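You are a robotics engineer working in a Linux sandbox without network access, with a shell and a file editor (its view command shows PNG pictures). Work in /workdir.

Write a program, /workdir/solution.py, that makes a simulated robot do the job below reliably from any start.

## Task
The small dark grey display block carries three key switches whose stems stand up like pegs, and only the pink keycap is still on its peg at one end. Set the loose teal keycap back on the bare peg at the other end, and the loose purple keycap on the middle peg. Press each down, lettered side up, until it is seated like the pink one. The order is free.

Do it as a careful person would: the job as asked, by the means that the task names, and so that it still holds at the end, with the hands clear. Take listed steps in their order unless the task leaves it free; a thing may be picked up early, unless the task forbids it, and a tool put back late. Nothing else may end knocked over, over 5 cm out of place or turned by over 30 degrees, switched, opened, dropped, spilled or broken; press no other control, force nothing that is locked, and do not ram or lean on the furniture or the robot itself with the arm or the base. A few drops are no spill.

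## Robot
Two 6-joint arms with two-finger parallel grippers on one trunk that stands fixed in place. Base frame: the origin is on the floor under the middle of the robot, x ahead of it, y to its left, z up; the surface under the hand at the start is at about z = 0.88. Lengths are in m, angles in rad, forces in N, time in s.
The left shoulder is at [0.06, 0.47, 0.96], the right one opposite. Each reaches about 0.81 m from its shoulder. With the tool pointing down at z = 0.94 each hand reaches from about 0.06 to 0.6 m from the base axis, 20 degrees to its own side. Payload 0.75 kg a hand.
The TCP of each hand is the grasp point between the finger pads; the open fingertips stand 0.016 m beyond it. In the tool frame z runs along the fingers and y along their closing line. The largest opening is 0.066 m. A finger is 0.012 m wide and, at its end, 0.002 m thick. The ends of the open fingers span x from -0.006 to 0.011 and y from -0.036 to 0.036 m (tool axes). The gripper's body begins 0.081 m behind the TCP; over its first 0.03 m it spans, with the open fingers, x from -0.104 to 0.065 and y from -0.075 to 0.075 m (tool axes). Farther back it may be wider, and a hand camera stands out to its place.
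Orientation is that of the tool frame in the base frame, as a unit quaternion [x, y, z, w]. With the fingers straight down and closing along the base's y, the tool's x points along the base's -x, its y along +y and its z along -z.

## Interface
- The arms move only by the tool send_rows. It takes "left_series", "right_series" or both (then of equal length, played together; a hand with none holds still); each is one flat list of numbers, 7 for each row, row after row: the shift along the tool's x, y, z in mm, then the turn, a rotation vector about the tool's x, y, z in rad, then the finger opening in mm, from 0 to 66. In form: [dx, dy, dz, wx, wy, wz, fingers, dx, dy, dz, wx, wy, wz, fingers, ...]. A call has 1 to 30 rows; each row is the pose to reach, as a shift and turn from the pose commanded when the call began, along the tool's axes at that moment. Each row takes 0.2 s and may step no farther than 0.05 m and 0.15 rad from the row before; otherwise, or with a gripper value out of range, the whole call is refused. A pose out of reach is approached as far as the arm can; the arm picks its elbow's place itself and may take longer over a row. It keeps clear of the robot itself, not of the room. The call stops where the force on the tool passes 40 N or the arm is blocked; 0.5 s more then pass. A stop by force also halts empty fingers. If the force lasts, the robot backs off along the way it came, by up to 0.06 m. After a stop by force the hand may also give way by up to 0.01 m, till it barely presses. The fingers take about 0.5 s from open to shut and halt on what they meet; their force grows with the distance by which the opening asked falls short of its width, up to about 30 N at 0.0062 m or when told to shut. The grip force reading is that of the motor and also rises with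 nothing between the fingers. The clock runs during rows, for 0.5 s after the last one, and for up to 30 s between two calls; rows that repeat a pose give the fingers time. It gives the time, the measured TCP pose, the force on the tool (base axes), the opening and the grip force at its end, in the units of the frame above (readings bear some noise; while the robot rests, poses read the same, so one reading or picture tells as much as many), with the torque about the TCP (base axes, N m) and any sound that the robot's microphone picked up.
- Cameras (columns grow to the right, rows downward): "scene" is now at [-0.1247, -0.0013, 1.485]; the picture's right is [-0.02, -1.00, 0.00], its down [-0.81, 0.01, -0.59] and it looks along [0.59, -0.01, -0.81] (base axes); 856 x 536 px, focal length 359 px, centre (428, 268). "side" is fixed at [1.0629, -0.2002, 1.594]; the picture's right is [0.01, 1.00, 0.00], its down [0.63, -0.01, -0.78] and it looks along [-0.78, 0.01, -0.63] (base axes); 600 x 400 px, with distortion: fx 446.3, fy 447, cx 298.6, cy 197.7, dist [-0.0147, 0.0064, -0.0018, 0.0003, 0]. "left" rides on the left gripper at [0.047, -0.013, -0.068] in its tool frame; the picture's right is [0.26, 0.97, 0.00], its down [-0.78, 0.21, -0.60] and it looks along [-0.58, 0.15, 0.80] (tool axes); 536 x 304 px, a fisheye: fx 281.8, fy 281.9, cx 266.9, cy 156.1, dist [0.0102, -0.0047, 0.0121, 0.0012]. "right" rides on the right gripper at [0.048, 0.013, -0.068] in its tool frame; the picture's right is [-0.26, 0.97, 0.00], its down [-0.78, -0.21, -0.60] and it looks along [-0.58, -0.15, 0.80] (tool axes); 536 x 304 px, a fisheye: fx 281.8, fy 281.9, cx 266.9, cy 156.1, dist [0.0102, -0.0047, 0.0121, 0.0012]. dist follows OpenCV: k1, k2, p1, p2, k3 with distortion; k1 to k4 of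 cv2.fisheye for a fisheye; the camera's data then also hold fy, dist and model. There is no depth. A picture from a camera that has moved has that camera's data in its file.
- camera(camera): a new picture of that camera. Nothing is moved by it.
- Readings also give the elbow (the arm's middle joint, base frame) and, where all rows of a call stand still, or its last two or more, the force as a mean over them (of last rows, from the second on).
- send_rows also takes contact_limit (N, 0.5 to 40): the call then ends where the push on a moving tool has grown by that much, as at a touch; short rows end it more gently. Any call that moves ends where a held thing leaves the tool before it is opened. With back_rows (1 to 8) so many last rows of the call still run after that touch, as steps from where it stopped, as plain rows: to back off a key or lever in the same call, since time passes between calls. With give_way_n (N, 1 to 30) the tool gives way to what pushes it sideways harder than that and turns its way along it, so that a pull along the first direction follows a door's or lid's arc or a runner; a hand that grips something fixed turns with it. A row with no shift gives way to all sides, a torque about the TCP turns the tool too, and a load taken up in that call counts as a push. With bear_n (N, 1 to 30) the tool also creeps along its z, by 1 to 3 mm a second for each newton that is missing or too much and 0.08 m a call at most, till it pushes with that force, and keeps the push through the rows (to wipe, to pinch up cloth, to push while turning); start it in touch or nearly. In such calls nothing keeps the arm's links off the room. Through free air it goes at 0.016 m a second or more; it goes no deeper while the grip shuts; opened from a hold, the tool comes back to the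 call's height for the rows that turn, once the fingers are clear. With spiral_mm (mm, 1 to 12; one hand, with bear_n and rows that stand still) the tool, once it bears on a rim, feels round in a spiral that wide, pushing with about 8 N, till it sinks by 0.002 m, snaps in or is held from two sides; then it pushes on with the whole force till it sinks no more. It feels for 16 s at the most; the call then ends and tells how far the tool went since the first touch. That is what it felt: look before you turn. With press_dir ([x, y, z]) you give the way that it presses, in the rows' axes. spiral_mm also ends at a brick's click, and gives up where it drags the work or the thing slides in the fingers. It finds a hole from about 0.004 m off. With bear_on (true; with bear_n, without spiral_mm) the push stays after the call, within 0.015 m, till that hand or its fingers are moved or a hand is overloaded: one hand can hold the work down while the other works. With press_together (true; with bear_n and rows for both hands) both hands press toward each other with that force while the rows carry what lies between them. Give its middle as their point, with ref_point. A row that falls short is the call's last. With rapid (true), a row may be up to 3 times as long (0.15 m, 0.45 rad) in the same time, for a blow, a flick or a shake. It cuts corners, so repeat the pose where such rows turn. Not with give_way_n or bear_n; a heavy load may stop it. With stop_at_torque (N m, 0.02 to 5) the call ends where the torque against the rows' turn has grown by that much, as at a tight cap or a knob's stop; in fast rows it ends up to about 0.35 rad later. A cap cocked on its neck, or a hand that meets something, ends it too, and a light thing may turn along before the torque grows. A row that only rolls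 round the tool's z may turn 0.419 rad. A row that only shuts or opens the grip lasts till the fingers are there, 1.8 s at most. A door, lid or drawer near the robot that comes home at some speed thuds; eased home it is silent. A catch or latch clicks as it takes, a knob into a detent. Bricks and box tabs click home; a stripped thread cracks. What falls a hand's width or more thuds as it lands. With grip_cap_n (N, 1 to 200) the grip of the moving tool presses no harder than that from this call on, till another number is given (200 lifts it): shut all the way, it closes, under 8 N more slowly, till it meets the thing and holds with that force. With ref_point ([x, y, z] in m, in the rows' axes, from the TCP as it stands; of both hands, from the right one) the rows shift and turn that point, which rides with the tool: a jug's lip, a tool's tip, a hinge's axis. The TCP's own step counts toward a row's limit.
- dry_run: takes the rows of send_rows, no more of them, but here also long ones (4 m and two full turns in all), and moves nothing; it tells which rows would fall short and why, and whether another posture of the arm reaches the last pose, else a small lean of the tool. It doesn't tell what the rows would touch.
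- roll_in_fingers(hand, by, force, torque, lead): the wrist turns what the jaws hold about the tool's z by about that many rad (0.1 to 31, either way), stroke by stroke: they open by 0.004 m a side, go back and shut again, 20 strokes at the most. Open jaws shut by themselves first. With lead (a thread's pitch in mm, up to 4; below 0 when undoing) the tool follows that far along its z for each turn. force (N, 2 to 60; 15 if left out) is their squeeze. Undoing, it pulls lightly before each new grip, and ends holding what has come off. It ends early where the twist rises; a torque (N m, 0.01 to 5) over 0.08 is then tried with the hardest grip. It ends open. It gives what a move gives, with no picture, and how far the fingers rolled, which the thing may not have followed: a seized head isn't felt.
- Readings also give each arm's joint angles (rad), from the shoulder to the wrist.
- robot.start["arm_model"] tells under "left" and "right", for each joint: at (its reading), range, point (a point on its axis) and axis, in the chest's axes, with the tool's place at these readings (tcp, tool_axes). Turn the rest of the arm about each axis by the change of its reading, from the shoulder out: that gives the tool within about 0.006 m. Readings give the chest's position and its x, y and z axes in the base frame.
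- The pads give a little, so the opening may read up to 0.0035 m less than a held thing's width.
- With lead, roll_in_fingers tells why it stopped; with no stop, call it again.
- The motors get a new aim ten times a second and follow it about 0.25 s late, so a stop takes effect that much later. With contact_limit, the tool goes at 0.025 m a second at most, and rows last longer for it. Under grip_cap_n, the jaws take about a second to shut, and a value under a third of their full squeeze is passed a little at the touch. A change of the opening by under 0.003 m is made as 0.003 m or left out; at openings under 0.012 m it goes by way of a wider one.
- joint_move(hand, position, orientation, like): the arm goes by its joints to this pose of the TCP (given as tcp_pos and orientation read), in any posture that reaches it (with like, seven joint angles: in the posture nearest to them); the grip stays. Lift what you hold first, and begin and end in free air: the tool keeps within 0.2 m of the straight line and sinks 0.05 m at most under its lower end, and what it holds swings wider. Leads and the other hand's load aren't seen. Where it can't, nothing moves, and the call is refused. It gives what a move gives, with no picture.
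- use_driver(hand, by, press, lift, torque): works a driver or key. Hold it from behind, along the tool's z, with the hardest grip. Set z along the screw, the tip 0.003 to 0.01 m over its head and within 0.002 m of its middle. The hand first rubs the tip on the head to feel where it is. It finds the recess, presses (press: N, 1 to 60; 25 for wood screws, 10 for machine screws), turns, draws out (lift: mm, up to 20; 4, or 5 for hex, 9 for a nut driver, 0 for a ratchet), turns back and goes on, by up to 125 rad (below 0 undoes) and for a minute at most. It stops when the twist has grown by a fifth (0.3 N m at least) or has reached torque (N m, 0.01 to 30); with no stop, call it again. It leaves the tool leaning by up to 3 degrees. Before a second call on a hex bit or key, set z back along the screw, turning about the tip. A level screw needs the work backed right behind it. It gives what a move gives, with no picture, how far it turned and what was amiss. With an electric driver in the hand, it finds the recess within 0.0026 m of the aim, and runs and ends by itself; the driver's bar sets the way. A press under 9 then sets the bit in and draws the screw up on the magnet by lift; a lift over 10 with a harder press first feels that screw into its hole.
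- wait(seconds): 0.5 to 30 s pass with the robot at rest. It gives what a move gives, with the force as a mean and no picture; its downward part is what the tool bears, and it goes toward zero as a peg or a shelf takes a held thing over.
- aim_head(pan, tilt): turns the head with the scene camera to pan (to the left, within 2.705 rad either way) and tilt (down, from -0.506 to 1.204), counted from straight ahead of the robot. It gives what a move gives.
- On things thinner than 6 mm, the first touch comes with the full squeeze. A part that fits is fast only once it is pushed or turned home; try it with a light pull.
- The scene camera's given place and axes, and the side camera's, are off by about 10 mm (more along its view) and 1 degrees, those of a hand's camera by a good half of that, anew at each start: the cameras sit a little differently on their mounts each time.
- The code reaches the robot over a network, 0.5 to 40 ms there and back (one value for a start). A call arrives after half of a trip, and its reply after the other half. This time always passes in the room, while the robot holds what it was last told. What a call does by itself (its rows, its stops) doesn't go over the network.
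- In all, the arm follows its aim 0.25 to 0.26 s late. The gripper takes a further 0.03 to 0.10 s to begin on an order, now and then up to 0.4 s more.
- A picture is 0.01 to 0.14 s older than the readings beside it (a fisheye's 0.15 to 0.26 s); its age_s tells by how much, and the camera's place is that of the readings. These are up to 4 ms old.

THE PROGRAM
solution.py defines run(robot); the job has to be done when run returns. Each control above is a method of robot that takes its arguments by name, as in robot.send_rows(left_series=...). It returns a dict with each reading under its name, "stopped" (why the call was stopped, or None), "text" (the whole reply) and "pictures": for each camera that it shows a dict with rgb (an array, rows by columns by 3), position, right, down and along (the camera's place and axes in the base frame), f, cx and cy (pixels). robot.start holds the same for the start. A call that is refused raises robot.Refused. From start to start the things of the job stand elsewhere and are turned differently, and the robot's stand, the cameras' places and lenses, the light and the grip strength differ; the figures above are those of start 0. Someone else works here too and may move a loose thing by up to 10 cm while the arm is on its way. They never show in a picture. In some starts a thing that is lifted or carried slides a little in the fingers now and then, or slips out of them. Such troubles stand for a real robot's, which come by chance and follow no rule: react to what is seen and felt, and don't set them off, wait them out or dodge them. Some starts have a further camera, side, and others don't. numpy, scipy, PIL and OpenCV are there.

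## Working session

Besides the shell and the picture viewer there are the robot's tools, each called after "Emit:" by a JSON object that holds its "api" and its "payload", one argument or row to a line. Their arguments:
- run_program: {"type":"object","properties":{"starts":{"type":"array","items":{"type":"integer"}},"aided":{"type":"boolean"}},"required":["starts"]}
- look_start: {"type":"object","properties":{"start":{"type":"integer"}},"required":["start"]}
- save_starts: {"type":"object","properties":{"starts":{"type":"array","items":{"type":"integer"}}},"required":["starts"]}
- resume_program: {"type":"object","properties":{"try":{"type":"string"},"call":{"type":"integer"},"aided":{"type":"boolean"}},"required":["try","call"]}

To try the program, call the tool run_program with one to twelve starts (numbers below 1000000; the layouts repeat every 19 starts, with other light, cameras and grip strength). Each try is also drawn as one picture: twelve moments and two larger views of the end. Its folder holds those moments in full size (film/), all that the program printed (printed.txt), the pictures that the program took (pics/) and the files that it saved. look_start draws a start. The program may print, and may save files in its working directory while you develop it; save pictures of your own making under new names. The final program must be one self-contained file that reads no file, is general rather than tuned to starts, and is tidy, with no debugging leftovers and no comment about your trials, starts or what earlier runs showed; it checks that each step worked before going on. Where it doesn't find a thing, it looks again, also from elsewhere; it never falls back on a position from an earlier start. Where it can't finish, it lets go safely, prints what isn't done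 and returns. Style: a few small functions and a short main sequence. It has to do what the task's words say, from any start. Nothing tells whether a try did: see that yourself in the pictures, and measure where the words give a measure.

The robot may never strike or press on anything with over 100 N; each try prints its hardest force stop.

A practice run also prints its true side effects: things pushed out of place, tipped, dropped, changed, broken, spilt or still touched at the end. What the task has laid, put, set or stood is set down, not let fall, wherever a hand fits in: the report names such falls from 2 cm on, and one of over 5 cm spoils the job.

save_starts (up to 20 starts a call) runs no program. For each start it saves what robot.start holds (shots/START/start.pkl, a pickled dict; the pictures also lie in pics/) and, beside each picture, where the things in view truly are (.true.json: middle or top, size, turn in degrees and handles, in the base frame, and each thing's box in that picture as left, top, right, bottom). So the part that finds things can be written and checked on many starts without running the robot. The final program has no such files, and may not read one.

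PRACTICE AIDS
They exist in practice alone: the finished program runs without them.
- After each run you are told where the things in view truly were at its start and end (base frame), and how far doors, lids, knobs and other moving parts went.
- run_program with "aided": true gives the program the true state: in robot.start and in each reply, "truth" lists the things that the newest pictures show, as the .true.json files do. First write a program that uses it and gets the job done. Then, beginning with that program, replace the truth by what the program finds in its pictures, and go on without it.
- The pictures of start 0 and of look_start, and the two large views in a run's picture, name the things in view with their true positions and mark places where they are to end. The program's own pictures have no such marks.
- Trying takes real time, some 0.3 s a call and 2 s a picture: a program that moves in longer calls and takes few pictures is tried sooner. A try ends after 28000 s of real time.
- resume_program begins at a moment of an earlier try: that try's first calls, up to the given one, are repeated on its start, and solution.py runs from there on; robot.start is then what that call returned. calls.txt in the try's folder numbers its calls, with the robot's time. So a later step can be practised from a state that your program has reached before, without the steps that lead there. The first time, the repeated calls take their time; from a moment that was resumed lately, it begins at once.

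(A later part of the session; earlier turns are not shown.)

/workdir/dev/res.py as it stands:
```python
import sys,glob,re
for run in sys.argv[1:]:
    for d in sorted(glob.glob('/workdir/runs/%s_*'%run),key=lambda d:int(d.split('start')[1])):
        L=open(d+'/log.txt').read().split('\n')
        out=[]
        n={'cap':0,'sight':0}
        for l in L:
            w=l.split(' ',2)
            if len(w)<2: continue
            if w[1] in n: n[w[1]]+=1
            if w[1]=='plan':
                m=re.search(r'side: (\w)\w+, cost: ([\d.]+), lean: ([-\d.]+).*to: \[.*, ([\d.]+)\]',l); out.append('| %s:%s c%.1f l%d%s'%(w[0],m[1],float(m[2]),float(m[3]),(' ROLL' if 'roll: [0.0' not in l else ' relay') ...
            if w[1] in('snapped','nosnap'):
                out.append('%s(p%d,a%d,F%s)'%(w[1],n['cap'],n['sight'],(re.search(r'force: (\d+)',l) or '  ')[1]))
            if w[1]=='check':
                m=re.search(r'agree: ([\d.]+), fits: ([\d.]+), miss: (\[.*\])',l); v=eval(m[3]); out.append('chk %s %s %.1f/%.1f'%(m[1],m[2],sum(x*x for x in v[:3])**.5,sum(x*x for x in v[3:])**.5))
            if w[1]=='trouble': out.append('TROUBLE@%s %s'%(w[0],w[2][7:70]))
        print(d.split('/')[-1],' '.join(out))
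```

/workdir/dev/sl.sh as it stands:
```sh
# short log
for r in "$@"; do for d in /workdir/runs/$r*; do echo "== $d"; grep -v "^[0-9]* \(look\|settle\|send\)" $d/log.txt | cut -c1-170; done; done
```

Emit:
{"api": "run_program", "payload": {
  "starts": [19,20,21,22,23,24,25,26,27,28,29,30]
}}

```text
start 19: the program ran to its end; ended at 184 s after 119 calls; force stops 0; side effects: none; picture: runs/027_start19/film.png
truly, at the start (base frame, m): keycap display block middle [0.481, 0.041, 0.893], turned -86.0 degrees; keycap middle [0.45, 0.2, 0.884], turned -90.0 degrees; index card middle [0.43, -0.85, 0.88], turned -86.0 degrees; blue-stem key switch middle [0.596, -0.59, 0.892], turned -71.0 degrees; keycap middle [0.483, 0.009, 0.911], turned -86.0 degrees; brown-stem key switch middle [0.597, -0.548, 0.892], turned -96.0 degrees; red-stem key switch middle [0.597, -0.515, 0.892], turned -66.0 degrees; switch tray middle [0.615, -0.55, 0.889], turned -88.0 degrees; blue-stem key switch middle [0.635, -0.587, 0.892], turned -69.0 degrees; keycap middle [0.43, -0.02, 0.884], turned -90.0 degrees; brown-stem key switch middle [0.634, -0.55, 0.892], turned -66.0 degrees; red-stem key switch middle [0.635, -0.512, 0.892], turned -91.0 degrees; ink pad middle [0.404, -1.01, 0.887], turned -90.0 degrees; parts scale middle [0.65, -0.86, 0.889], turned -90.0 degrees; blue test key middle [0.6, -0.408, 0.915], slid to -0.0 (shut 0.0, open 0.004); divider strip middle [0.7, 0.243, 0.881], turned -91.0 degrees
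truly, at the end (base frame, m): keycap display block middle [0.48, 0.041, 0.893], turned -86.0 degrees; yellow test key middle [0.6, -0.36, 0.915], slid to -0.0 (shut 0.0, open 0.004); green test key middle [0.6, -0.384, 0.915], slid to -0.0 (shut 0.0, open 0.004); red test key middle [0.6, -0.336, 0.915], slid to -0.0 (shut 0.0, open 0.004); blue test key middle [0.6, -0.408, 0.915], slid to -0.0 (shut 0.0, open 0.004); key tester middle [0.63, -0.38, 0.894], turned -90.0 degrees; red-stem key switch middle [0.597, -0.515, 0.892], turned -66.0 degrees; key tester switch middle [0.648, -0.424, 0.908], turned to 9.0 degrees (shut 9.0, open -9.0); keycap middle [0.478, 0.073, 0.911], turned -85.0 degrees; brown-stem key switch middle [0.597, -0.548, 0.892], turned -96.0 degrees; red-stem key switch middle [0.635, -0.512, 0.892], turned -91.0 degrees; switch tray middle [0.615, -0.55, 0.889], turned -88.0 degrees; keycap middle [0.48, 0.041, 0.911], turned -86.0 degrees; blue-stem key switch middle [0.596, -0.59, 0.892], turned -71.0 degrees; brown-stem key switch middle [0.634, -0.55, 0.892], turned -66.0 degrees; keycap middle [0.482, 0.009, 0.911], turned -86.0 degrees
truly, parts that move: blue test key slides from 0 (shut) to 4 (open) mm: -0 at the start, -0 to -0 on the way, -0 at the end; ink pad lid turns from 0 (shut) to 180 (open) degrees: 180 at the start, 180 to 180 on the way, 180 at the end; green test key slides from 0 (shut) to 4 (open) mm: -0 at the start, -0 to -0 on the way, -0 at the end; yellow test key slides from 0 (shut) to 4 (open) mm: -0 at the start, -0 to -0 on the way, -0 at the end; red test key slides from 0 (shut) to 4 (open) mm: -0 at the start, -0 to -0 on the way, -0 at the end; key tester switch turns from 9 (shut) to -9 (open) degrees: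 9 at the start, 9 to 9 on the way, 9 at the end
Not done: the teal cap; it was not in the fingers as it should be.

start 20: the program ran to its end; ended at 141 s after 99 calls; force stops 0; side effects: none; picture: runs/027_start20/film.png
truly, at the start (base frame, m): keycap display block middle [0.319, 0.061, 0.893], turned -79.0 degrees; keycap middle [0.4, 0.15, 0.884], turned -90.0 degrees; keycap middle [0.325, 0.03, 0.911], turned -79.0 degrees; keycap middle [0.38, -0.07, 0.884], turned -90.0 degrees; divider strip middle [0.65, 0.193, 0.881], turned -91.0 degrees; five-light frame plate middle [0.664, 0.39, 0.882], turned -91.0 degrees; number-pad switch plate middle [0.7, 0.044, 0.881], turned -89.0 degrees; red test key middle [0.55, -0.386, 0.915], slid to -0.0 (shut 0.0, open 0.004); yellow test key middle [0.55, -0.41, 0.915], slid to -0.0 (shut 0.0, open 0.004)
truly, at the end (base frame, m): keycap display block middle [0.319, 0.061, 0.893], turned -79.0 degrees; red test key middle [0.55, -0.386, 0.915], slid to -0.0 (shut 0.0, open 0.004); yellow test key middle [0.55, -0.41, 0.915], slid to -0.0 (shut 0.0, open 0.004); green test key middle [0.55, -0.434, 0.915], slid to -0.0 (shut 0.0, open 0.004); blue test key middle [0.55, -0.458, 0.915], slid to -0.0 (shut 0.0, open 0.004); keycap middle [0.313, 0.093, 0.911], turned -79.0 degrees; key tester middle [0.58, -0.43, 0.894], turned -90.0 degrees; keycap middle [0.319, 0.061, 0.911], turned -79.0 degrees; key tester switch middle [0.598, -0.474, 0.908], turned to 9.0 degrees (shut 9.0, open -9.0); keycap middle [0.325, 0.03, 0.911], turned -79.0 degrees; five-light frame plate middle [0.664, 0.39, 0.882], turned -91.0 degrees; switch tray middle [0.565, -0.6, 0.889], turned -88.0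 degrees; brown-stem key switch middle [0.584, -0.6, 0.892], turned -66.0 degrees; divider strip middle [0.65, 0.193, 0.881], turned -91.0 degrees
truly, parts that move: red test key slides from 0 (shut) to 4 (open) mm: -0 at the start, -0 to -0 on the way, -0 at the end; yellow test key slides from 0 (shut) to 4 (open) mm: -0 at the start, -0 to -0 on the way, -0 at the end; green test key slides from 0 (shut) to 4 (open) mm: -0 at the start, -0 to -0 on the way, -0 at the end; blue test key slides from 0 (shut) to 4 (open) mm: -0 at the start, -0 to -0 on the way, -0 at the end; key tester switch turns from 9 (shut) to -9 (open) degrees: 9 at the start, 9 to 9 on the way, 9 at the end

start 21: the program ran to its end; ended at 193 s after 137 calls; force stops 0; side effects: none; picture: runs/027_start21/film.png
truly, at the start (base frame, m): keycap display block middle [0.308, 0.07, 0.893], turned -149.0 degrees; keycap middle [0.281, 0.054, 0.911], turned -149.0 degrees; keycap middle [0.38, -0.07, 0.884], turned -90.0 degrees; keycap middle [0.4, 0.15, 0.884], turned -90.0 degrees; divider strip middle [0.65, 0.193, 0.881], turned -91.0 degrees; red test key middle [0.55, -0.386, 0.915], slid to -0.0 (shut 0.0, open 0.004)
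truly, at the end (base frame, m): keycap display block middle [0.308, 0.071, 0.893], turned -149.0 degrees; red test key middle [0.55, -0.386, 0.915], slid to -0.0 (shut 0.0, open 0.004); yellow test key middle [0.55, -0.41, 0.915], slid to -0.0 (shut 0.0, open 0.004); green test key middle [0.55, -0.434, 0.915], slid to -0.0 (shut 0.0, open 0.004); blue test key middle [0.55, -0.458, 0.915], slid to -0.0 (shut 0.0, open 0.004); keycap middle [0.335, 0.087, 0.911], turned -149.0 degrees; key tester middle [0.58, -0.43, 0.894], turned -90.0 degrees; keycap middle [0.308, 0.071, 0.911], turned -149.0 degrees; key tester switch middle [0.598, -0.474, 0.908], turned to 9.0 degrees (shut 9.0, open -9.0); keycap middle [0.28, 0.054, 0.911], turned -149.0 degrees; aluminium offcut middle [0.502, 0.615, 0.881], turned -26.0 degrees; five-light frame plate middle [0.664, 0.391, 0.882], turned -91.0 degrees; switch tray middle [0.565, -0.6, 0.889], turned -88.0 degrees; blue-stem key switch middle [0.546, -0.64, 0.892], turned -71.0 degrees; divider strip middle [0.65, 0.193, 0.881], turned -91.0 degrees
truly, parts that move: red test key slides from 0 (shut) to 4 (open) mm: -0 at the start, -0 to -0 on the way, -0 at the end; yellow test key slides from 0 (shut) to 4 (open) mm: -0 at the start, -0 to -0 on the way, -0 at the end; green test key slides from 0 (shut) to 4 (open) mm: -0 at the start, -0 to -0 on the way, -0 at the end; blue test key slides from 0 (shut) to 4 (open) mm: -0 at the start, -0 to -0 on the way, -0 at the end; key tester switch turns from 9 (shut) to -9 (open) degrees: 9 at the start, 9 to 9 on the way, 9 at the end

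start 22: the program ran to its end; ended at 176 s after 130 calls; force stops 0; side effects: none; picture: runs/027_start22/film.png
truly, at the start (base frame, m): keycap display block middle [0.312, -0.003, 0.893], turned -163.0 degrees; keycap middle [0.38, -0.07, 0.884], turned -90.0 degrees; keycap middle [0.281, -0.013, 0.911], turned -163.0 degrees; keycap middle [0.4, 0.15, 0.884], turned -90.0 degrees; red test key middle [0.55, -0.386, 0.915], slid to -0.0 (shut 0.0, open 0.004); yellow test key middle [0.55, -0.41, 0.915], slid to -0.0 (shut 0.0, open 0.004); green test key middle [0.55, -0.434, 0.915], slid to -0.0 (shut 0.0, open 0.004); short base plate middle [0.707, -0.135, 0.881], turned -91.0 degrees; divider strip middle [0.65, 0.193, 0.881], turned -91.0 degrees; blue test key middle [0.55, -0.458, 0.915], slid to -0.0 (shut 0.0, open 0.004); key tester middle [0.58, -0.43, 0.894], turned -90.0 degrees; number-pad switch plate middle [0.7, 0.044, 0.881], turned -89.0 degrees; five-light frame plate middle [0.664, 0.391, 0.882], turned -91.0 degrees
truly, at the end (base frame, m): keycap display block middle [0.312, -0.002, 0.893], turned -162.0 degrees; red test key middle [0.55, -0.386, 0.915], slid to -0.0 (shut 0.0, open 0.004); yellow test key middle [0.55, -0.41, 0.915], slid to -0.0 (shut 0.0, open 0.004); green test key middle [0.55, -0.434, 0.915], slid to -0.0 (shut 0.0, open 0.004); blue test key middle [0.55, -0.458, 0.915], slid to -0.0 (shut 0.0, open 0.004); key tester middle [0.58, -0.43, 0.894], turned -90.0 degrees; key tester switch middle [0.598, -0.474, 0.908], turned to 9.0 degrees (shut 9.0, open -9.0); aluminium offcut middle [0.502, 0.615, 0.881], turned -26.0 degrees; five-light frame plate middle [0.664, 0.391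, 0.882], turned -91.0 degrees; brown-stem key switch middle [0.547, -0.597, 0.892], turned -96.0 degrees; red-stem key switch middle [0.585, -0.562, 0.892], turned -91.0 degrees; keycap middle [0.343, 0.008, 0.911], turned -162.0 degrees; switch tray middle [0.565, -0.6, 0.889], turned -88.0 degrees; keycap middle [0.312, -0.002, 0.911], turned -162.0 degrees; keycap middle [0.282, -0.012, 0.911], turned -162.0 degrees; brown-stem key switch middle [0.584, -0.6, 0.892], turned -66.0 degrees
truly, parts that move: red test key slides from 0 (shut) to 4 (open) mm: -0 at the start, -0 to -0 on the way, -0 at the end; yellow test key slides from 0 (shut) to 4 (open) mm: -0 at the start, -0 to -0 on the way, -0 at the end; green test key slides from 0 (shut) to 4 (open) mm: -0 at the start, -0 to -0 on the way, -0 at the end; blue test key slides from 0 (shut) to 4 (open) mm: -0 at the start, -0 to -0 on the way, -0 at the end; key tester switch turns from 9 (shut) to -9 (open) degrees: 9 at the start, 9 to 9 on the way, 9 at the end

start 23: the program ran to its end; ended at 396 s after 223 calls; force stops 0; side effects: cap holder/cap tipped; picture: runs/027_start23/film.png
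truly, at the start (base frame, m): keycap display block middle [0.478, 0.11, 0.893], turned 67.0 degrees; keycap middle [0.38, -0.07, 0.884], turned -90.0 degrees; keycap middle [0.4, 0.15, 0.884], turned -90.0 degrees; keycap middle [0.491, 0.139, 0.911], turned 67.0 degrees; red test key middle [0.55, -0.386, 0.915], slid to -0.0 (shut 0.0, open 0.004)
truly, at the end (base frame, m): keycap display block middle [0.478, 0.108, 0.893], turned 67.0 degrees; red test key middle [0.55, -0.386, 0.915], slid to -0.0 (shut 0.0, open 0.004); yellow test key middle [0.55, -0.41, 0.915], slid to -0.0 (shut 0.0, open 0.004); green test key middle [0.55, -0.434, 0.915], slid to -0.0 (shut 0.0, open 0.004); blue test key middle [0.55, -0.458, 0.915], slid to -0.0 (shut 0.0, open 0.004); key tester middle [0.58, -0.43, 0.894], turned -90.0 degrees; keycap middle [0.49, 0.138, 0.911], turned 67.0 degrees; key tester switch middle [0.598, -0.474, 0.908], turned to 9.0 degrees (shut 9.0, open -9.0); keycap middle [0.478, 0.108, 0.911], turned 68.0 degrees; keycap middle [0.471, 0.086, 0.906], turned 66.0 degrees; aluminium offcut middle [0.502, 0.615, 0.881], turned -26.0 degrees; five-light frame plate middle [0.664, 0.39, 0.882], turned -91.0 degrees; red-stem key switch middle [0.584, -0.562, 0.892], turned -91.0 degrees; switch tray middle [0.565, -0.6, 0.889], turned -88.0 degrees; blue-stem key switch middle [0.546, -0.64, 0.892], turned -71.0 degrees; divider strip middle [0.65, 0.193, 0.881], turned -91.0 degrees
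truly, parts that move: red test key slides from 0 (shut) to 4 (open) mm: -0 at the start, -0 to -0 on the way, -0 at the end; yellow test key slides from 0 (shut) to 4 (open) mm: -0 at the start, -0 to -0 on the way, -0 at the end; green test key slides from 0 (shut) to 4 (open) mm: -0 at the start, -0 to -0 on the way, -0 at the end; blue test key slides from 0 (shut) to 4 (open) mm: -0 at the start, -0 to -0 on the way, -0 at the end; key tester switch turns from 9 (shut) to -9 (open) degrees: 9 at the start, 9 to 9 on the way, 9 at the end
Not done: the teal cap; it was not seen lying flat where it had been.

start 24: the program ran to its end; ended at 196 s after 150 calls; force stops 0; side effects: none; picture: runs/027_start24/film.png
truly, at the start (base frame, m): keycap display block middle [0.295, 0.033, 0.893], turned -64.0 degrees; keycap middle [0.38, -0.12, 0.884], turned -90.0 degrees; keycap middle [0.4, 0.1, 0.884], turned -90.0 degrees; keycap middle [0.309, 0.004, 0.911], turned -64.0 degrees; red test key middle [0.55, -0.436, 0.915], slid to -0.0 (shut 0.0, open 0.004); divider strip middle [0.65, 0.143, 0.881], turned -91.0 degrees; yellow test key middle [0.55, -0.46, 0.915], slid to -0.0 (shut 0.0, open 0.004); five-light frame plate middle [0.664, 0.34, 0.882], turned -91.0 degrees; green test key middle [0.55, -0.484, 0.915], slid to -0.0 (shut 0.0, open 0.004); short base plate middle [0.707, -0.186, 0.881], turned -91.0 degrees; number-pad switch plate middle [0.7, -0.006, 0.881], turned -89.0 degrees; blue test key middle [0.55, -0.508, 0.915], slid to -0.0 (shut 0.0, open 0.004); key tester middle [0.58, -0.48, 0.894], turned -90.0 degrees
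truly, at the end (base frame, m): keycap display block middle [0.295, 0.032, 0.893], turned -64.0 degrees; red test key middle [0.55, -0.436, 0.915], slid to -0.0 (shut 0.0, open 0.004); yellow test key middle [0.55, -0.46, 0.915], slid to -0.0 (shut 0.0, open 0.004); key tester middle [0.58, -0.48, 0.894], turned -90.0 degrees; keycap middle [0.281, 0.061, 0.911], turned -64.0 degrees; keycap middle [0.295, 0.032, 0.911], turned -65.0 degrees; five-light frame plate middle [0.664, 0.34, 0.882], turned -91.0 degrees; red-stem key switch middle [0.547, -0.615, 0.892], turned -66.0 degrees; keycap middle [0.309, 0.003, 0.911], turned -64.0 degrees; red-stem key switch middle [0.584, -0.612, 0.892], turned -91.0 degrees; brown-stem key switch middle [0.547, -0.648, 0.892], turned -96.0 degrees; switch tray middle [0.565, -0.65, 0.889], turned -88.0 degrees; brown-stem key switch middle [0.584, -0.65, 0.892], turned -66.0 degrees; finished parts tray middle [0.57, 0.65, 0.89], turned -87.0 degrees; blue-stem key switch middle [0.546, -0.69, 0.892], turned -71.0 degrees; divider strip middle [0.65, 0.143, 0.881], turned -91.0 degrees
truly, parts that move: red test key slides from 0 (shut) to 4 (open) mm: -0 at the start, -0 to -0 on the way, -0 at the end; yellow test key slides from 0 (shut) to 4 (open) mm: -0 at the start, -0 to -0 on the way, -0 at the end; green test key slides from 0 (shut) to 4 (open) mm: -0 at the start, -0 to -0 on the way, -0 at the end; blue test key slides from 0 (shut) to 4 (open) mm: -0 at the start, -0 to -0 on the way, -0 at the end; key tester switch turns from 9 (shut) to -9 (open) degrees: 9 at the start, 9 to 9 on the way, 9 at the end

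start 25: the program ran to its end; ended at 181 s after 134 calls; force stops 0; side effects: none; picture: runs/027_start25/film.png
truly, at the start (base frame, m): keycap display block middle [0.274, 0.002, 0.893], turned -33.0 degrees; keycap middle [0.301, -0.016, 0.911], turned -33.0 degrees; keycap middle [0.38, -0.07, 0.884], turned -90.0 degrees; keycap middle [0.4, 0.15, 0.884], turned -90.0 degrees; red test key middle [0.55, -0.386, 0.915], slid to -0.0 (shut 0.0, open 0.004); yellow test key middle [0.55, -0.41, 0.915], slid to -0.0 (shut 0.0, open 0.004)
truly, at the end (base frame, m): keycap display block middle [0.274, 0.002, 0.893], turned -33.0 degrees; red test key middle [0.55, -0.386, 0.915], slid to -0.0 (shut 0.0, open 0.004); yellow test key middle [0.55, -0.41, 0.915], slid to -0.0 (shut 0.0, open 0.004); green test key middle [0.55, -0.434, 0.915], slid to -0.0 (shut 0.0, open 0.004); blue test key middle [0.55, -0.458, 0.915], slid to -0.0 (shut 0.0, open 0.004); key tester middle [0.58, -0.43, 0.894], turned -90.0 degrees; key tester switch middle [0.598, -0.474, 0.908], turned to 9.0 degrees (shut 9.0, open -9.0); red-stem key switch middle [0.547, -0.565, 0.892], turned -66.0 degrees; five-light frame plate middle [0.664, 0.391, 0.882], turned -91.0 degrees; brown-stem key switch middle [0.547, -0.597, 0.892], turned -96.0 degrees; red-stem key switch middle [0.585, -0.562, 0.892], turned -91.0 degrees; keycap middle [0.301, -0.016, 0.911], turned -33.0 degrees; switch tray middle [0.565, -0.6, 0.889], turned -88.0 degrees; keycap middle [0.247, 0.019, 0.911], turned -34.0 degrees; brown-stem key switch middle [0.584, -0.6, 0.892], turned -66.0 degrees; keycap middle [0.274, 0.002, 0.911], turned -34.0 degrees
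truly, parts that move: red test key slides from 0 (shut) to 4 (open) mm: -0 at the start, -0 to -0 on the way, -0 at the end; yellow test key slides from 0 (shut) to 4 (open) mm: -0 at the start, -0 to -0 on the way, -0 at the end; green test key slides from 0 (shut) to 4 (open) mm: -0 at the start, -0 to -0 on the way, -0 at the end; blue test key slides from 0 (shut) to 4 (open) mm: -0 at the start, -0 to -0 on the way, -0 at the end; key tester switch turns from 9 (shut) to -9 (open) degrees: 9 at the start, 9 to 9 on the way, 9 at the end

start 26: the program ran to its end; ended at 351 s after 224 calls; force stops 0; side effects: none; picture: runs/027_start26/film.png
truly, at the start (base frame, m): keycap display block middle [0.274, 0.13, 0.893], turned 83.0 degrees; keycap middle [0.38, -0.02, 0.884], turned -90.0 degrees; keycap middle [0.278, 0.162, 0.911], turned 83.0 degrees; keycap middle [0.4, 0.2, 0.884], turned -90.0 degrees; red test key middle [0.55, -0.336, 0.915], slid to -0.0 (shut 0.0, open 0.004); yellow test key middle [0.55, -0.36, 0.915], slid to -0.0 (shut 0.0, open 0.004)
truly, at the end (base frame, m): keycap display block middle [0.274, 0.129, 0.893], turned 84.0 degrees; keycap middle [0.278, 0.161, 0.911], turned 84.0 degrees; yellow test key middle [0.55, -0.36, 0.915], slid to -0.0 (shut 0.0, open 0.004); green test key middle [0.55, -0.384, 0.915], slid to -0.0 (shut 0.0, open 0.004); red test key middle [0.55, -0.336, 0.915], slid to -0.0 (shut 0.0, open 0.004); blue test key middle [0.55, -0.408, 0.915], slid to -0.0 (shut 0.0, open 0.004); keycap middle [0.274, 0.129, 0.911], turned 84.0 degrees; key tester middle [0.58, -0.38, 0.894], turned -90.0 degrees; keycap middle [0.271, 0.097, 0.911], turned 84.0 degrees; key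 tester switch middle [0.598, -0.424, 0.908], turned to 9.0 degrees (shut 9.0, open -9.0); red-stem key switch middle [0.547, -0.515, 0.892], turned -66.0 degrees; brown-stem key switch middle [0.547, -0.547, 0.892], turned -96.0 degrees; red-stem key switch middle [0.585, -0.512, 0.892], turned -91.0 degrees; switch tray middle [0.565, -0.55, 0.889], turned -88.0 degrees; brown-stem key switch middle [0.584, -0.55, 0.892], turned -66.0 degrees; five-light frame plate middle [0.664, 0.441, 0.882], turned -91.0 degrees
truly, parts that move: red test key slides from 0 (shut) to 4 (open) mm: -0 at the start, -0 to -0 on the way, -0 at the end; yellow test key slides from 0 (shut) to 4 (open) mm: -0 at the start, -0 to -0 on the way, -0 at the end; green test key slides from 0 (shut) to 4 (open) mm: -0 at the start, -0 to -0 on the way, -0 at the end; blue test key slides from 0 (shut) to 4 (open) mm: -0 at the start, -0 to -0 on the way, -0 at the end; key tester switch turns from 9 (shut) to -9 (open) degrees: 9 at the start, 9 to 9 on the way, 9 at the end

start 27: the program ran to its end; ended at 269 s after 185 calls; force stops 0; side effects: none; picture: runs/027_start27/film.png
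truly, at the start (base frame, m): keycap display block middle [0.281, 0.079, 0.893], turned 106.0 degrees; keycap middle [0.38, -0.07, 0.884], turned -90.0 degrees; keycap middle [0.272, 0.11, 0.911], turned 106.0 degrees; keycap middle [0.4, 0.15, 0.884], turned -90.0 degrees; red test key middle [0.55, -0.386, 0.915], slid to -0.0 (shut 0.0, open 0.004); divider strip middle [0.65, 0.193, 0.881], turned -91.0 degrees; yellow test key middle [0.55, -0.41, 0.915], slid to -0.0 (shut 0.0, open 0.004)
truly, at the end (base frame, m): keycap display block middle [0.281, 0.079, 0.893], turned 106.0 degrees; red test key middle [0.55, -0.386, 0.915], slid to -0.0 (shut 0.0, open 0.004); yellow test key middle [0.55, -0.41, 0.915], slid to -0.0 (shut 0.0, open 0.004); green test key middle [0.55, -0.434, 0.915], slid to -0.0 (shut 0.0, open 0.004); blue test key middle [0.55, -0.458, 0.915], slid to -0.0 (shut 0.0, open 0.004); keycap middle [0.272, 0.11, 0.911], turned 106.0 degrees; key tester middle [0.58, -0.43, 0.894], turned -90.0 degrees; keycap middle [0.281, 0.079, 0.911], turned 107.0 degrees; key tester switch middle [0.598, -0.474, 0.908], turned to 9.0 degrees (shut 9.0, open -9.0); aluminium offcut middle [0.502, 0.615, 0.881], turned -26.0 degrees; keycap middle [0.29, 0.048, 0.911], turned 106.0 degrees; five-light frame plate middle [0.664, 0.39, 0.882], turned -91.0 degrees; red-stem key switch middle [0.584, -0.562, 0.892], turned -91.0 degrees; switch tray middle [0.565, -0.6, 0.889], turned -88.0 degrees; brown-stem key switch middle [0.584, -0.6, 0.892], turned -66.0 degrees; blue-stem key switch middle [0.546, -0.64, 0.892], turned -71.0 degrees
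truly, parts that move: red test key slides from 0 (shut) to 4 (open) mm: -0 at the start, -0 to -0 on the way, -0 at the end; yellow test key slides from 0 (shut) to 4 (open) mm: -0 at the start, -0 to -0 on the way, -0 at the end; green test key slides from 0 (shut) to 4 (open) mm: -0 at the start, -0 to -0 on the way, -0 at the end; blue test key slides from 0 (shut) to 4 (open) mm: -0 at the start, -0 to -0 on the way, -0 at the end; key tester switch turns from 9 (shut) to -9 (open) degrees: 9 at the start, 9 to 9 on the way, 9 at the end

start 28: the program ran to its end; ended at 156 s after 107 calls; force stops 0; side effects: none; picture: runs/027_start28/film.png
truly, at the start (base frame, m): keycap display block middle [0.431, 0.024, 0.893], turned -54.0 degrees; keycap middle [0.38, -0.12, 0.884], turned -90.0 degrees; keycap middle [0.4, 0.1, 0.884], turned -90.0 degrees; keycap middle [0.45, -0.002, 0.911], turned -54.0 degrees
truly, at the end (base frame, m): keycap display block middle [0.431, 0.025, 0.893], turned -53.0 degrees; red test key middle [0.55, -0.436, 0.915], slid to -0.0 (shut 0.0, open 0.004); yellow test key middle [0.55, -0.46, 0.915], slid to -0.0 (shut 0.0, open 0.004); green test key middle [0.55, -0.484, 0.915], slid to -0.0 (shut 0.0, open 0.004); blue test key middle [0.55, -0.508, 0.915], slid to -0.0 (shut 0.0, open 0.004); key tester middle [0.58, -0.48, 0.894], turned -90.0 degrees; keycap middle [0.412, 0.051, 0.911], turned -54.0 degrees; five-light frame plate middle [0.664, 0.341, 0.882], turned -91.0 degrees; keycap middle [0.431, 0.025, 0.911], turned -54.0 degrees; red-stem key switch middle [0.547, -0.615, 0.892], turned -66.0 degrees; red-stem key switch middle [0.585, -0.612, 0.892], turned -91.0 degrees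; brown-stem key switch middle [0.547, -0.647, 0.892], turned -96.0 degrees; keycap middle [0.451, -0.001, 0.911], turned -53.0 degrees; finished parts tray middle [0.57, 0.65, 0.89], turned -87.0 degrees; switch tray middle [0.565, -0.65, 0.889], turned -88.0 degrees; divider strip middle [0.65, 0.143, 0.881], turned -91.0 degrees
truly, parts that move: red test key slides from 0 (shut) to 4 (open) mm: -0 at the start, -0 to -0 on the way, -0 at the end; yellow test key slides from 0 (shut) to 4 (open) mm: -0 at the start, -0 to -0 on the way, -0 at the end; green test key slides from 0 (shut) to 4 (open) mm: -0 at the start, -0 to -0 on the way, -0 at the end; blue test key slides from 0 (shut) to 4 (open) mm: -0 at the start, -0 to -0 on the way, -0 at the end; key tester switch turns from 9 (shut) to -9 (open) degrees: 9 at the start, 9 to 9 on the way, 9 at the end

start 29: the program ran to its end; ended at 350 s after 258 calls; force stops 0; side effects: none; picture: runs/027_start29/film.png
truly, at the start (base frame, m): keycap display block middle [0.256, 0.084, 0.893], turned -78.0 degrees; keycap middle [0.262, 0.053, 0.911], turned -78.0 degrees; keycap middle [0.4, 0.2, 0.884], turned -90.0 degrees; keycap middle [0.38, -0.02, 0.884], turned -90.0 degrees; five-light frame plate middle [0.664, 0.441, 0.882], turned -91.0 degrees; divider strip middle [0.65, 0.243, 0.881], turned -91.0 degrees; aluminium offcut middle [0.502, 0.665, 0.881], turned -26.0 degrees; red test key middle [0.55, -0.336, 0.915], slid to -0.0 (shut 0.0, open 0.004); number-pad switch plate middle [0.7, 0.094, 0.881], turned -89.0 degrees; yellow test key middle [0.55, -0.36, 0.915], slid to -0.0 (shut 0.0, open 0.004)
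truly, at the end (base frame, m): keycap display block middle [0.255, 0.085, 0.893], turned -78.0 degrees; yellow test key middle [0.55, -0.36, 0.915], slid to -0.0 (shut 0.0, open 0.004); red test key middle [0.55, -0.336, 0.915], slid to -0.0 (shut 0.0, open 0.004); green test key middle [0.55, -0.384, 0.915], slid to -0.0 (shut 0.0, open 0.004); blue test key middle [0.55, -0.408, 0.915], slid to -0.0 (shut 0.0, open 0.004); key tester middle [0.58, -0.38, 0.894], turned -90.0 degrees; keycap middle [0.249, 0.116, 0.911], turned -78.0 degrees; key tester switch middle [0.598, -0.424, 0.908], turned to 9.0 degrees (shut 9.0, open -9.0); red-stem key switch middle [0.547, -0.515, 0.892], turned -66.0 degrees; keycap middle [0.255, 0.085, 0.911], turned -78.0 degrees; brown-stem key switch middle [0.547, -0.547, 0.892], turned -96.0 degrees; red-stem key switch middle [0.585, -0.512, 0.892], turned -91.0 degrees; switch tray middle [0.565, -0.55, 0.889], turned -88.0 degrees; keycap middle [0.262, 0.054, 0.911], turned -78.0 degrees; blue-stem key switch middle [0.546, -0.59, 0.892], turned -71.0 degrees; brown-stem key switch middle [0.584, -0.55, 0.892], turned -66.0 degrees
truly, parts that move: red test key slides from 0 (shut) to 4 (open) mm: -0 at the start, -0 to -0 on the way, -0 at the end; yellow test key slides from 0 (shut) to 4 (open) mm: -0 at the start, -0 to -0 on the way, -0 at the end; green test key slides from 0 (shut) to 4 (open) mm: -0 at the start, -0 to -0 on the way, -0 at the end; blue test key slides from 0 (shut) to 4 (open) mm: -0 at the start, -0 to -0 on the way, -0 at the end; key tester switch turns from 9 (shut) to -9 (open) degrees: 9 at the start, 9 to 9 on the way, 9 at the end

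start 30: the program ran to its end; ended at 176 s after 126 calls; force stops 0; side effects: none; picture: runs/027_start30/film.png
truly, at the start (base frame, m): keycap display block middle [0.299, 0.012, 0.893], turned -21.0 degrees; keycap middle [0.329, 0.0, 0.911], turned -21.0 degrees; keycap middle [0.38, -0.02, 0.884], turned -90.0 degrees; keycap middle [0.4, 0.2, 0.884], turned -90.0 degrees; red test key middle [0.55, -0.336, 0.915], slid to -0.0 (shut 0.0, open 0.004); divider strip middle [0.65, 0.243, 0.881], turned -91.0 degrees; yellow test key middle [0.55, -0.36, 0.915], slid to -0.0 (shut 0.0, open 0.004); green test key middle [0.55, -0.384, 0.915], slid to -0.0 (shut 0.0, open 0.004); five-light frame plate middle [0.664, 0.44, 0.882], turned -91.0 degrees; blue test key middle [0.55, -0.408, 0.915], slid to -0.0 (shut 0.0, open 0.004); number-pad switch plate middle [0.7, 0.094, 0.881], turned -89.0 degrees
truly, at the end (base frame, m): keycap display block middle [0.299, 0.013, 0.893], turned -22.0 degrees; yellow test key middle [0.55, -0.36, 0.915], slid to -0.0 (shut 0.0, open 0.004); green test key middle [0.55, -0.384, 0.915], slid to -0.0 (shut 0.0, open 0.004); red test key middle [0.55, -0.336, 0.915], slid to -0.0 (shut 0.0, open 0.004); blue test key middle [0.55, -0.408, 0.915], slid to -0.0 (shut 0.0, open 0.004); key tester middle [0.58, -0.38, 0.894], turned -90.0 degrees; key tester switch middle [0.598, -0.424, 0.908], turned to 9.0 degrees (shut 9.0, open -9.0); red-stem key switch middle [0.585, -0.512, 0.892], turned -91.0 degrees; switch tray middle [0.565, -0.55, 0.889], turned -88.0 degrees; keycap middle [0.269, 0.024, 0.911], turned -22.0 degrees; five-light frame plate middle [0.664, 0.44, 0.882], turned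 -91.0 degrees; keycap middle [0.299, 0.013, 0.911], turned -23.0 degrees; keycap middle [0.329, 0.001, 0.911], turned -22.0 degrees; divider strip middle [0.65, 0.243, 0.881], turned -91.0 degrees; aluminium offcut middle [0.502, 0.665, 0.881], turned -26.0 degrees; keycap middle [0.667, -0.521, 0.888], turned -82.0 degrees
truly, parts that move: red test key slides from 0 (shut) to 4 (open) mm: -0 at the start, -0 to -0 on the way, -0 at the end; yellow test key slides from 0 (shut) to 4 (open) mm: -0 at the start, -0 to -0 on the way, -0 at the end; green test key slides from 0 (shut) to 4 (open) mm: -0 at the start, -0 to -0 on the way, -0 at the end; blue test key slides from 0 (shut) to 4 (open) mm: -0 at the start, -0 to -0 on the way, -0 at the end; key tester switch turns from 9 (shut) to -9 (open) degrees: 9 at the start, 9 to 9 on the way, 9 at the end
```

```bash
cd /workdir/dev; python3 res.py 027 | cut -c1-700; sh sl.sh 027_start19 | cut -c1-170 | sed -n 5,60p
```

```text
027_start19 | 10:l c2.9 l16 TROUBLE@78 it was not in the fingers as it should be} | 87:l c10.0 l-20 snapped(p4,a5,F10) chk 0.91 0.82 2.4/2.1
027_start20 | 10:l c0.4 l0 snapped(p4,a3,F10) chk 0.93 0.98 0.4/0.7 | 72:r c4.9 l16 snapped(p4,a3,F10) chk 0.91 0.88 0.4/0.8
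027_start21 | 10:l c0.1 l0 snapped(p3,a4,F10) chk 0.9 0.93 1.0/1.2 | 81:r c5.2 l20 snapped(p8,a5,F10) chk 0.9 0.92 0.4/0.4
027_start22 | 10:l c0.3 l4 snapped(p6,a5,F10) chk 0.9 0.9 0.2/1.3 | 107:r c0.9 l0 snapped(p6,a3,F10) chk 0.94 0.95 0.7/0.4
027_start23 | 10:l c2.2 l8 TROUBLE@51 stopped in row 4 (left hand): the held thing left the tool; the | 59:r c2.1 l8 relay TROUBLE@117 it was not seen lying flat where it had been} | 125:l c0.8 l8 snapped(p4,a3,F10) chk 0.86 0.87 0.3/1.5 TROUBLE@198 it was not seen lying flat where it had been} TROUBLE@208 it was not seen lying flat where it had been} TROUBLE@218 it was not seen lying flat where it had been} | 227:l c27.9 l36 ROLL TROUBLE@233 it no longer lay as it had} TROUBLE@244 it was not seen lying flat where it had been} | 253:l c28.2 l36 ROLL TROUBLE@259 it no longer lay as it had} TROUBLE@270 it was not seen lying flat where it had been} TROUBLE@280 it was not seen lying flat where i
027_start24 | 10:l c0.6 l0 TROUBLE@44 stopped in row 4 (left hand): the held thing left the tool; the | 51:r c0.9 l8 snapped(p4,a3,F10) chk 0.77 0.92 0.8/0.7 | 110:l c0.6 l0 snapped(p7,a4,F10) chk 0.91 0.92 1.0/0.9
027_start25 | 10:l c0.9 l0 snapped(p4,a5,F10) chk 0.81 0.88 1.1/2.0 | 90:r c0.1 l0 snapped(p8,a4,F10) chk 0.79 0.88 0.8/1.3
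027_start26 | 11:l c1.0 l0 snapped(p5,a5,F10) chk 0.94 0.95 0.8/2.0 | 96:l c4.2 l-16 nosnap(p4,a3,F ) nosnap(p4,a7,F ) nosnap(p4,a11,F ) nosnap(p4,a14,F ) TROUBLE@237 it did not snap on} | 246:l c4.6 l-16 snapped(p3,a4,F10) chk 0.89 0.96 0.8/0.1
027_start27 | 10:l c0.7 l0 TROUBLE@46 stopped in row 9 (left hand): the held thing left the tool; the | 54:r c5.5 l-12 TROUBLE@82 stopped in row 21 (right hand): the held thing left the tool; t | 91:l c0.6 l0 snapped(p6,a4,F10) chk 0.82 0.87 1.0/0.8 | 181:l c0.6 l0 snapped(p3,a4,F10) chk 0.84 0.87 1.5/0.9
027_start28 | 10:l c1.2 l4 snapped(p4,a4,F10) chk 0.89 0.84 1.0/0.7 | 81:r c6.2 l24 snapped(p4,a3,F10) chk 0.89 0.87 1.1/1.0
027_start29 | 11:l c0.4 l0 nosnap(p4,a3,F ) nosnap(p4,a8,F ) nosnap(p4,a13,F ) nosnap(p4,a17,F ) TROUBLE@189 it did not snap on} | 197:l c3.4 l16 snapped(p8,a5,F10) chk 0.87 0.9 0.4/0.3 | 311:l c0.4 l0 snapped(p3,a4,F10) chk 0.91 0.97 0.8/0.8
027_start30 | 10:l c1.0 l0 TROUBLE@44 stopped in row 12 (left hand): the held thing left the tool; th | 51:r c0.4 l4 snapped(p3,a3,F10) chk 0.86 0.84 1.3/1.5 | 105:l c0.8 l0 snapped(p4,a3,F10) chk 0.9 0.95 0.5/0.4
9 cap {roll: 0, agree: 0.8, v: [455.69, 208.68, 880.02, 3.9, -1.32, -4.76]}
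10 plan {side: left, cost: 2.9, lean: 16.0, roll: [0.0, 0.0], yaws: [-4.81, 3.0], to: [484.45, 82.44, 906.92]}
15 cap {roll: 0, agree: 0.87, v: [454.49, 205.29, 879.92, 5.79, -1.94, -4.94]}
16 aside {aside: 10.48, miss: [2.17, 7.16, 35.36, -1.93, 0.48, 0.4]}
22 cap {roll: 0, agree: 0.88, v: [454.27, 202.0, 881.72, 4.78, -2.42, -5.76]}
23 aside {aside: 3.16, miss: [2.01, 2.26, 11.07, 1.02, 0.39, 0.74]}
27 cap {roll: 0, agree: 0.89, v: [454.17, 201.73, 881.35, 5.26, -2.44, -5.34]}
28 aside {aside: 0.37, miss: [1.25, -0.39, 9.34, -0.63, -0.17, -0.48]}
32 sunk {miss: -0.36}
34 cap {roll: 0, agree: 0.88, v: [454.06, 200.8, 881.34, 4.84, -2.82, -5.76]}
35 aside {aside: 1.07, miss: [0.05, 1.11, -0.51, 0.69, 1.2, -0.35]}
41 held {like: 0.84, op: 16.9, d: [1.28, 0.1, 0.12, -6.71, -2.53, -0.48]}
42 sight {agree: 0.92, b: [486.71, 45.54, 879.51]}
43 aside {aside: 3.56, miss: [-2.02, -2.34, 22.33, -10.55, -3.91, 2.35]}
51 held {like: 0.91, op: 16.9, d: [1.21, 0.07, 0.1, -6.89, -0.66, 0.17]}
52 sight {agree: 0.84, b: [487.14, 43.19, 881.78]}
53 aside {aside: 1.49, miss: [0.95, 1.03, 5.71, -0.58, 1.24, -0.02]}
57 held {like: 0.84, op: 16.6, d: [1.55, 0.08, -0.38, -6.87, -0.85, 0.03]}
58 sight {agree: 0.84, b: [486.5, 43.33, 881.92]}
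59 aside {aside: 1.4, miss: [1.48, -1.07, 5.31, -0.36, -0.52, -0.23]}
65 held {like: 0.85, op: 16.6, d: [1.55, 0.09, -0.38, -6.76, -0.83, -0.03]}
66 sight {agree: 0.84, b: [486.79, 43.41, 882.37]}
67 aside {aside: 0.62, miss: [0.13, -0.99, 8.51, 0.02, -0.33, -0.03]}
74 held {like: 0.31, op: 16.7, d: [2.89, 0.05, -0.31, -22.03, 8.61, 0.2]}
78 trouble {what: it was not in the fingers as it should be}
83 survey {block: [0.46, 0.03, 0.88, -0.0, 0.0, -1.41], caps: {purple: [0.408, -0.025]}}
86 cap {roll: 0, agree: 0.89, v: [426.37, -18.95, 881.07, 1.52, 0.69, 2.33]}
87 plan {side: left, cost: 9.96, lean: -20.0, roll: [0.0, 0.0], yaws: [92.32, 99.0], to: [473.29, 41.05, 907.97]}
95 cap {roll: 0, agree: 0.94, v: [433.37, -16.29, 869.47, 4.16, -3.91, -4.0]}
96 aside {aside: 8.84, miss: [-0.83, 3.41, 44.97, 2.54, 4.74, 6.3]}
100 cap {roll: 0, agree: 0.83, v: [431.41, -18.59, 871.3, 5.15, -5.13, -4.09]}
101 aside {aside: 4.71, miss: [2.72, -3.68, 10.92, 1.21, 0.96, 0.57]}
105 cap {roll: 0, agree: 0.9, v: [431.95, -18.83, 872.13, 5.92, -5.72, -4.0]}
106 aside {aside: 1.07, miss: [-0.86, -2.08, 11.22, 0.49, 0.82, 0.16]}
115 sunk {miss: -0.58}
117 cap {roll: 0, agree: 0.81, v: [430.98, -19.37, 871.74, 5.55, -4.64, -4.33]}
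118 aside {aside: 0.83, miss: [0.66, -0.53, -0.67, 0.08, -0.38, 0.26]}
125 held {like: 0.98, op: 17.1, d: [-0.49, 0.0, 0.0, -0.57, 1.23, 0.06]}
126 sight {agree: 0.88, b: [485.56, 43.99, 874.82]}
127 aside {aside: 8.98, miss: [-3.44, 7.28, 22.23, -2.18, 1.64, 8.67]}
131 held {like: 0.98, op: 17.1, d: [-0.47, 0.0, 0.0, -0.59, 1.08, 0.19]}
132 sight {agree: 0.9, b: [484.93, 44.14, 873.39]}
133 aside {aside: 0.64, miss: [-0.74, -1.57, 14.92, -0.11, -0.09, 0.17]}
137 held {like: 0.98, op: 17.1, d: [-0.45, 0.0, 0.0, -0.62, 0.94, -0.04]}
138 sight {agree: 0.91, b: [484.35, 43.45, 873.17]}
139 aside {aside: 1.0, miss: [0.28, -1.12, 7.02, 0.15, -0.13, -0.05]}
143 held {like: 0.98, op: 17.1, d: [-0.49, 0.0, 0.0, -0.64, 1.23, 0.03]}
144 sight {agree: 0.89, b: [484.34, 43.42, 873.25]}
145 aside {aside: 0.65, miss: [-1.15, -0.44, 7.02, -0.07, 0.22, -0.08]}
150 held {like: 0.97, op: 16.4, d: [-0.44, 0.02, -1.14, -3.99, 6.65, -0.58]}
151 sight {agree: 0.85, b: [483.92, 42.79, 873.29]}
152 snapped {force: 10, miss: [0.14, -0.06, -2.67, -2.78, 5.19, -0.52]}
157 check {agree: 0.91, fits: 0.82, miss: [-0.14, -0.0, -2.36, -1.7, -1.22, 0.46], clear: 0.89}
```

```bash
cd /workdir/dev; sed -n 125,175p ../runs/027_start26/log.txt | grep -v " look" | cut -c1-170; echo; sh sl.sh 027_start29 | sed -n 15,45p | cut -c1-150
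```

```text
124 send l t142.5 p[379.0, -17.6, 895.3] lag[-0.4, -1.7, 2.7] F[-6.7, 11.4, 2.4] op17.0 g4.9  {grip_cap_n: 5}
125 send l t143.9 p[379.0, -17.2, 940.4] lag[0.6, -1.0, -20.2] F[14.1, -27.8, 1.9] op17.3 g4.4  
126 send l t150.5 p[302.7, 96.1, 942.9] lag[0.9, -2.7, -12.6] F[11.2, -18.0, -0.7] op17.0 g4.8  
127 send l t152.8 p[278.9, 131.4, 944.8] lag[1.0, -2.2, -10.6] F[11.5, -15.5, -2.1] op17.0 g5.0  
129 held {like: 0.98, op: 17.0, d: [-0.68, 0.02, 0.01, -0.78, 1.34, -0.89]}
130 sight {agree: 0.95, b: [276.81, 137.69, 880.87]}
131 aside {aside: 6.89, miss: [-5.11, -2.63, 21.31, -0.29, 1.35, -3.58]}
132 send l t156.7 p[284.5, 133.0, 935.6] lag[0.1, -0.9, -1.8] F[3.6, -4.0, 0.6] op17.0 g4.0  
133 settle {miss: [-0.07, -0.25, -0.16], turn: [0.08, -0.21, -0.01], bias: [1.65, 6.49, 12.36, 4.23, -9.29, 2.47]}
135 held {like: 0.98, op: 17.0, d: [-0.58, 0.02, 0.01, -0.74, 0.62, -0.93]}
136 sight {agree: 0.95, b: [276.71, 137.0, 880.74]}
137 aside {aside: 0.66, miss: [0.55, -0.73, 12.0, -0.0, -1.47, -0.06]}
138 send l t160.8 p[284.1, 134.1, 924.0] lag[0.7, -1.0, 5.2] F[-1.9, 3.9, 3.5] op17.0 g4.6  
139 send l t161.9 p[284.1, 134.1, 923.7] lag[0.7, -1.0, 4.9] F[-5.6, 7.0, 2.9] op16.7 g13.4  {grip_cap_n: 15}
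140 send l t163.4 p[283.8, 134.1, 920.7] lag[2.2, -3.3, 11.2] F[-3.3, 6.4, 10.7] op16.5 g13.1  
141 send l t164.8 p[283.6, 134.0, 920.4] lag[3.0, -4.7, 15.5] F[4.4, -5.7, 18.6] op16.5 g13.4  
142 send l t165.9 p[283.2, 134.2, 920.5] lag[3.4, -5.5, 19.2] F[-3.4, 6.8, 18.0] op16.5 g12.8  
144 held {like: 0.97, op: 16.5, d: [-0.43, 0.05, -0.81, -2.49, 7.66, -0.85]}
145 sight {agree: 0.91, b: [277.02, 136.59, 881.07]}
146 nosnap {miss: [-1.23, 0.34, -4.17, -0.55, 7.64, 0.24]}
147 send l t168.7 p[283.2, 133.9, 921.0] lag[0.2, -1.0, -1.2] F[1.3, -1.2, 2.5] op16.5 g13.3  
148 send l t169.8 p[283.0, 134.5, 946.5] lag[-0.9, 1.5, -13.7] F[0.6, -1.1, -8.0] op16.5 g13.4  
149 send l t171.3 p[282.2, 132.2, 948.9] lag[1.2, -0.9, -8.5] F[12.7, -15.9, 2.0] op16.5 g13.4  
151 held {like: 0.97, op: 16.5, d: [-0.41, 0.05, -0.81, -2.44, 7.62, -0.67]}
152 sight {agree: 0.82, b: [276.98, 137.54, 880.47]}
153 aside {aside: 2.35, miss: [0.16, -0.93, 23.72, 0.03, 0.16, 0.11]}
154 send l t175.0 p[282.5, 133.5, 933.4] lag[0.2, -0.6, -1.1] F[2.4, -4.5, 1.7] op16.5 g13.2  
155 settle {miss: [0.04, 0.22, 0.65], turn: [0.2, -0.19, -0.1], bias: [1.74, 7.78, 11.23, 4.27, -8.03, 2.01]}
157 held {like: 0.97, op: 16.5, d: [-0.4, 0.05, -0.81, -2.43, 7.55, -0.68]}
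158 sight {agree: 0.68, b: [277.63, 136.76, 880.36]}
159 aside {aside: 1.12, miss: [1.04, 0.2, 8.62, -0.19, 1.41, 0.76]}
160 send l t179.2 p[281.8, 132.5, 933.0] lag[0.4, -0.8, -1.3] F[-2.8, 4.4, -1.5] op16.5 g13.2  
161 settle {miss: [0.22, -0.09, 0.24], turn: [0.07, 0.15, -0.06], bias: [2.2, 7.5, 11.86, 3.51, -8.67, 2.29]}
163 held {like: 0.97, op: 16.5, d: [-0.44, 0.06, -0.81, -2.42, 7.89, -1.03]}
164 sight {agree: 0.73, b: [277.63, 136.98, 880.39]}
165 aside {aside: 0.33, miss: [1.02, -0.93, 8.25, -0.14, 0.94, 0.14]}
166 send l t182.8 p[282.0, 133.6, 924.4] lag[1.3, -0.8, 5.5] F[-0.1, 0.1, 6.0] op16.5 g13.2  
167 send l t183.9 p[282.0, 133.7, 924.3] lag[1.3, -0.7, 5.4] F[-2.0, 3.7, 4.5] op16.5 g13.5  {grip_cap_n: 15}
168 send l t185.5 p[281.0, 133.8, 921.4] lag[2.2, -3.2, 12.0] F[-5.4, 7.0, 10.2] op16.5 g13.1  
169 send l t186.8 p[280.3, 133.3, 920.9] lag[2.4, -5.1, 16.1] F[1.6, -0.5, 17.0] op16.5 g12.6  
170 send l t187.9 p[279.6, 133.2, 920.7] lag[2.5, -6.3, 19.6] F[1.9, -3.5, 22.1] op16.5 g13.3  
172 held {like: 0.97, op: 16.5, d: [-0.5, 0.07, -0.8, -2.83, 9.84, -1.3]}
173 sight {agree: 0.91, b: [277.5, 136.34, 880.59]}
174 nosnap {miss: [-2.88, -0.55, -3.97, 0.9, 2.42, -0.94]}

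38 aside {aside: 0.38, miss: [0.06, -0.41, 0.23, 0.68, 0.82, -0.0]}
44 held {like: 0.95, op: 17.0, d: [-0.03, 0.14, 0.08, -5.17, 3.92, -1.42]}
45 sight {agree: 0.91, b: [252.4, 78.64, 880.15]}
46 aside {aside: 9.34, miss: [5.76, 5.45, 20.87, -4.94, 2.34, 3.3]}
50 held {like: 0.96, op: 17.0, d: [0.27, 0.08, 0.05, -5.39, 2.04, -0.21]}
51 sight {agree: 0.84, b: [251.89, 77.98, 879.74]}
52 aside {aside: 0.57, miss: [0.04, -1.19, 11.74, -0.19, -2.57, 0.98]}
59 held {like: 0.91, op: 16.4, d: [0.55, 0.16, -0.89, -6.4, 5.13, -1.5]}
60 sight {agree: 0.84, b: [251.36, 78.18, 879.5]}
61 nosnap {miss: [-0.01, 1.52, -4.19, 1.19, 1.02, -0.44]}
66 held {like: 0.92, op: 16.7, d: [0.19, 0.15, -0.39, -5.89, 5.33, -1.63]}
67 sight {agree: 0.88, b: [251.83, 78.21, 879.87]}
68 aside {aside: 3.63, miss: [-0.85, 0.61, 20.65, 0.8, -0.22, -0.25]}
76 held {like: 0.94, op: 16.7, d: [0.46, 0.11, -0.43, -6.1, 3.65, -0.76]}
77 sight {agree: 0.84, b: [251.32, 78.39, 879.89]}
78 aside {aside: 0.92, miss: [1.04, -0.39, 8.4, -0.06, -1.9, 0.78]}
82 held {like: 0.93, op: 16.7, d: [0.33, 0.13, -0.41, -5.96, 4.49, -1.08]}
83 sight {agree: 0.86, b: [251.8, 78.49, 879.91]}
84 aside {aside: 1.08, miss: [-0.68, -1.26, 6.5, 0.2, 0.78, -0.37]}
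92 held {like: 0.94, op: 16.7, d: [0.51, 0.1, -0.44, -6.08, 3.3, -0.4]}
93 sight {agree: 0.85, b: [251.73, 78.48, 879.76]}
94 aside {aside: 0.75, miss: [1.12, -0.93, 7.96, -0.09, -1.28, 0.62]}
101 held {like: 0.92, op: 16.4, d: [0.59, 0.14, -0.89, -6.35, 4.97, -1.18]}
102 sight {agree: 0.84, b: [251.27, 78.89, 879.61]}
103 nosnap {miss: [0.34, 1.02, -3.76, 1.65, 0.58, -0.19]}
108 held {like: 0.92, op: 16.7, d: [0.16, 0.17, -0.38, -5.79, 5.43, -1.92]}
109 sight {agree: 0.88, b: [252.07, 78.75, 879.62]}
110 aside {aside: 2.97, miss: [-1.04, -0.79, 23.18, 0.45, 0.01, -0.49]}
114 held {like: 0.94, op: 16.7, d: [0.55, 0.1, -0.44, -6.18, 3.17, -0.44]}
115 sight {agree: 0.84, b: [251.21, 79.07, 879.77]}
116 aside {aside: 1.04, miss: [1.37, -0.85, 7.08, -0.63, -2.67, 1.47]}
```

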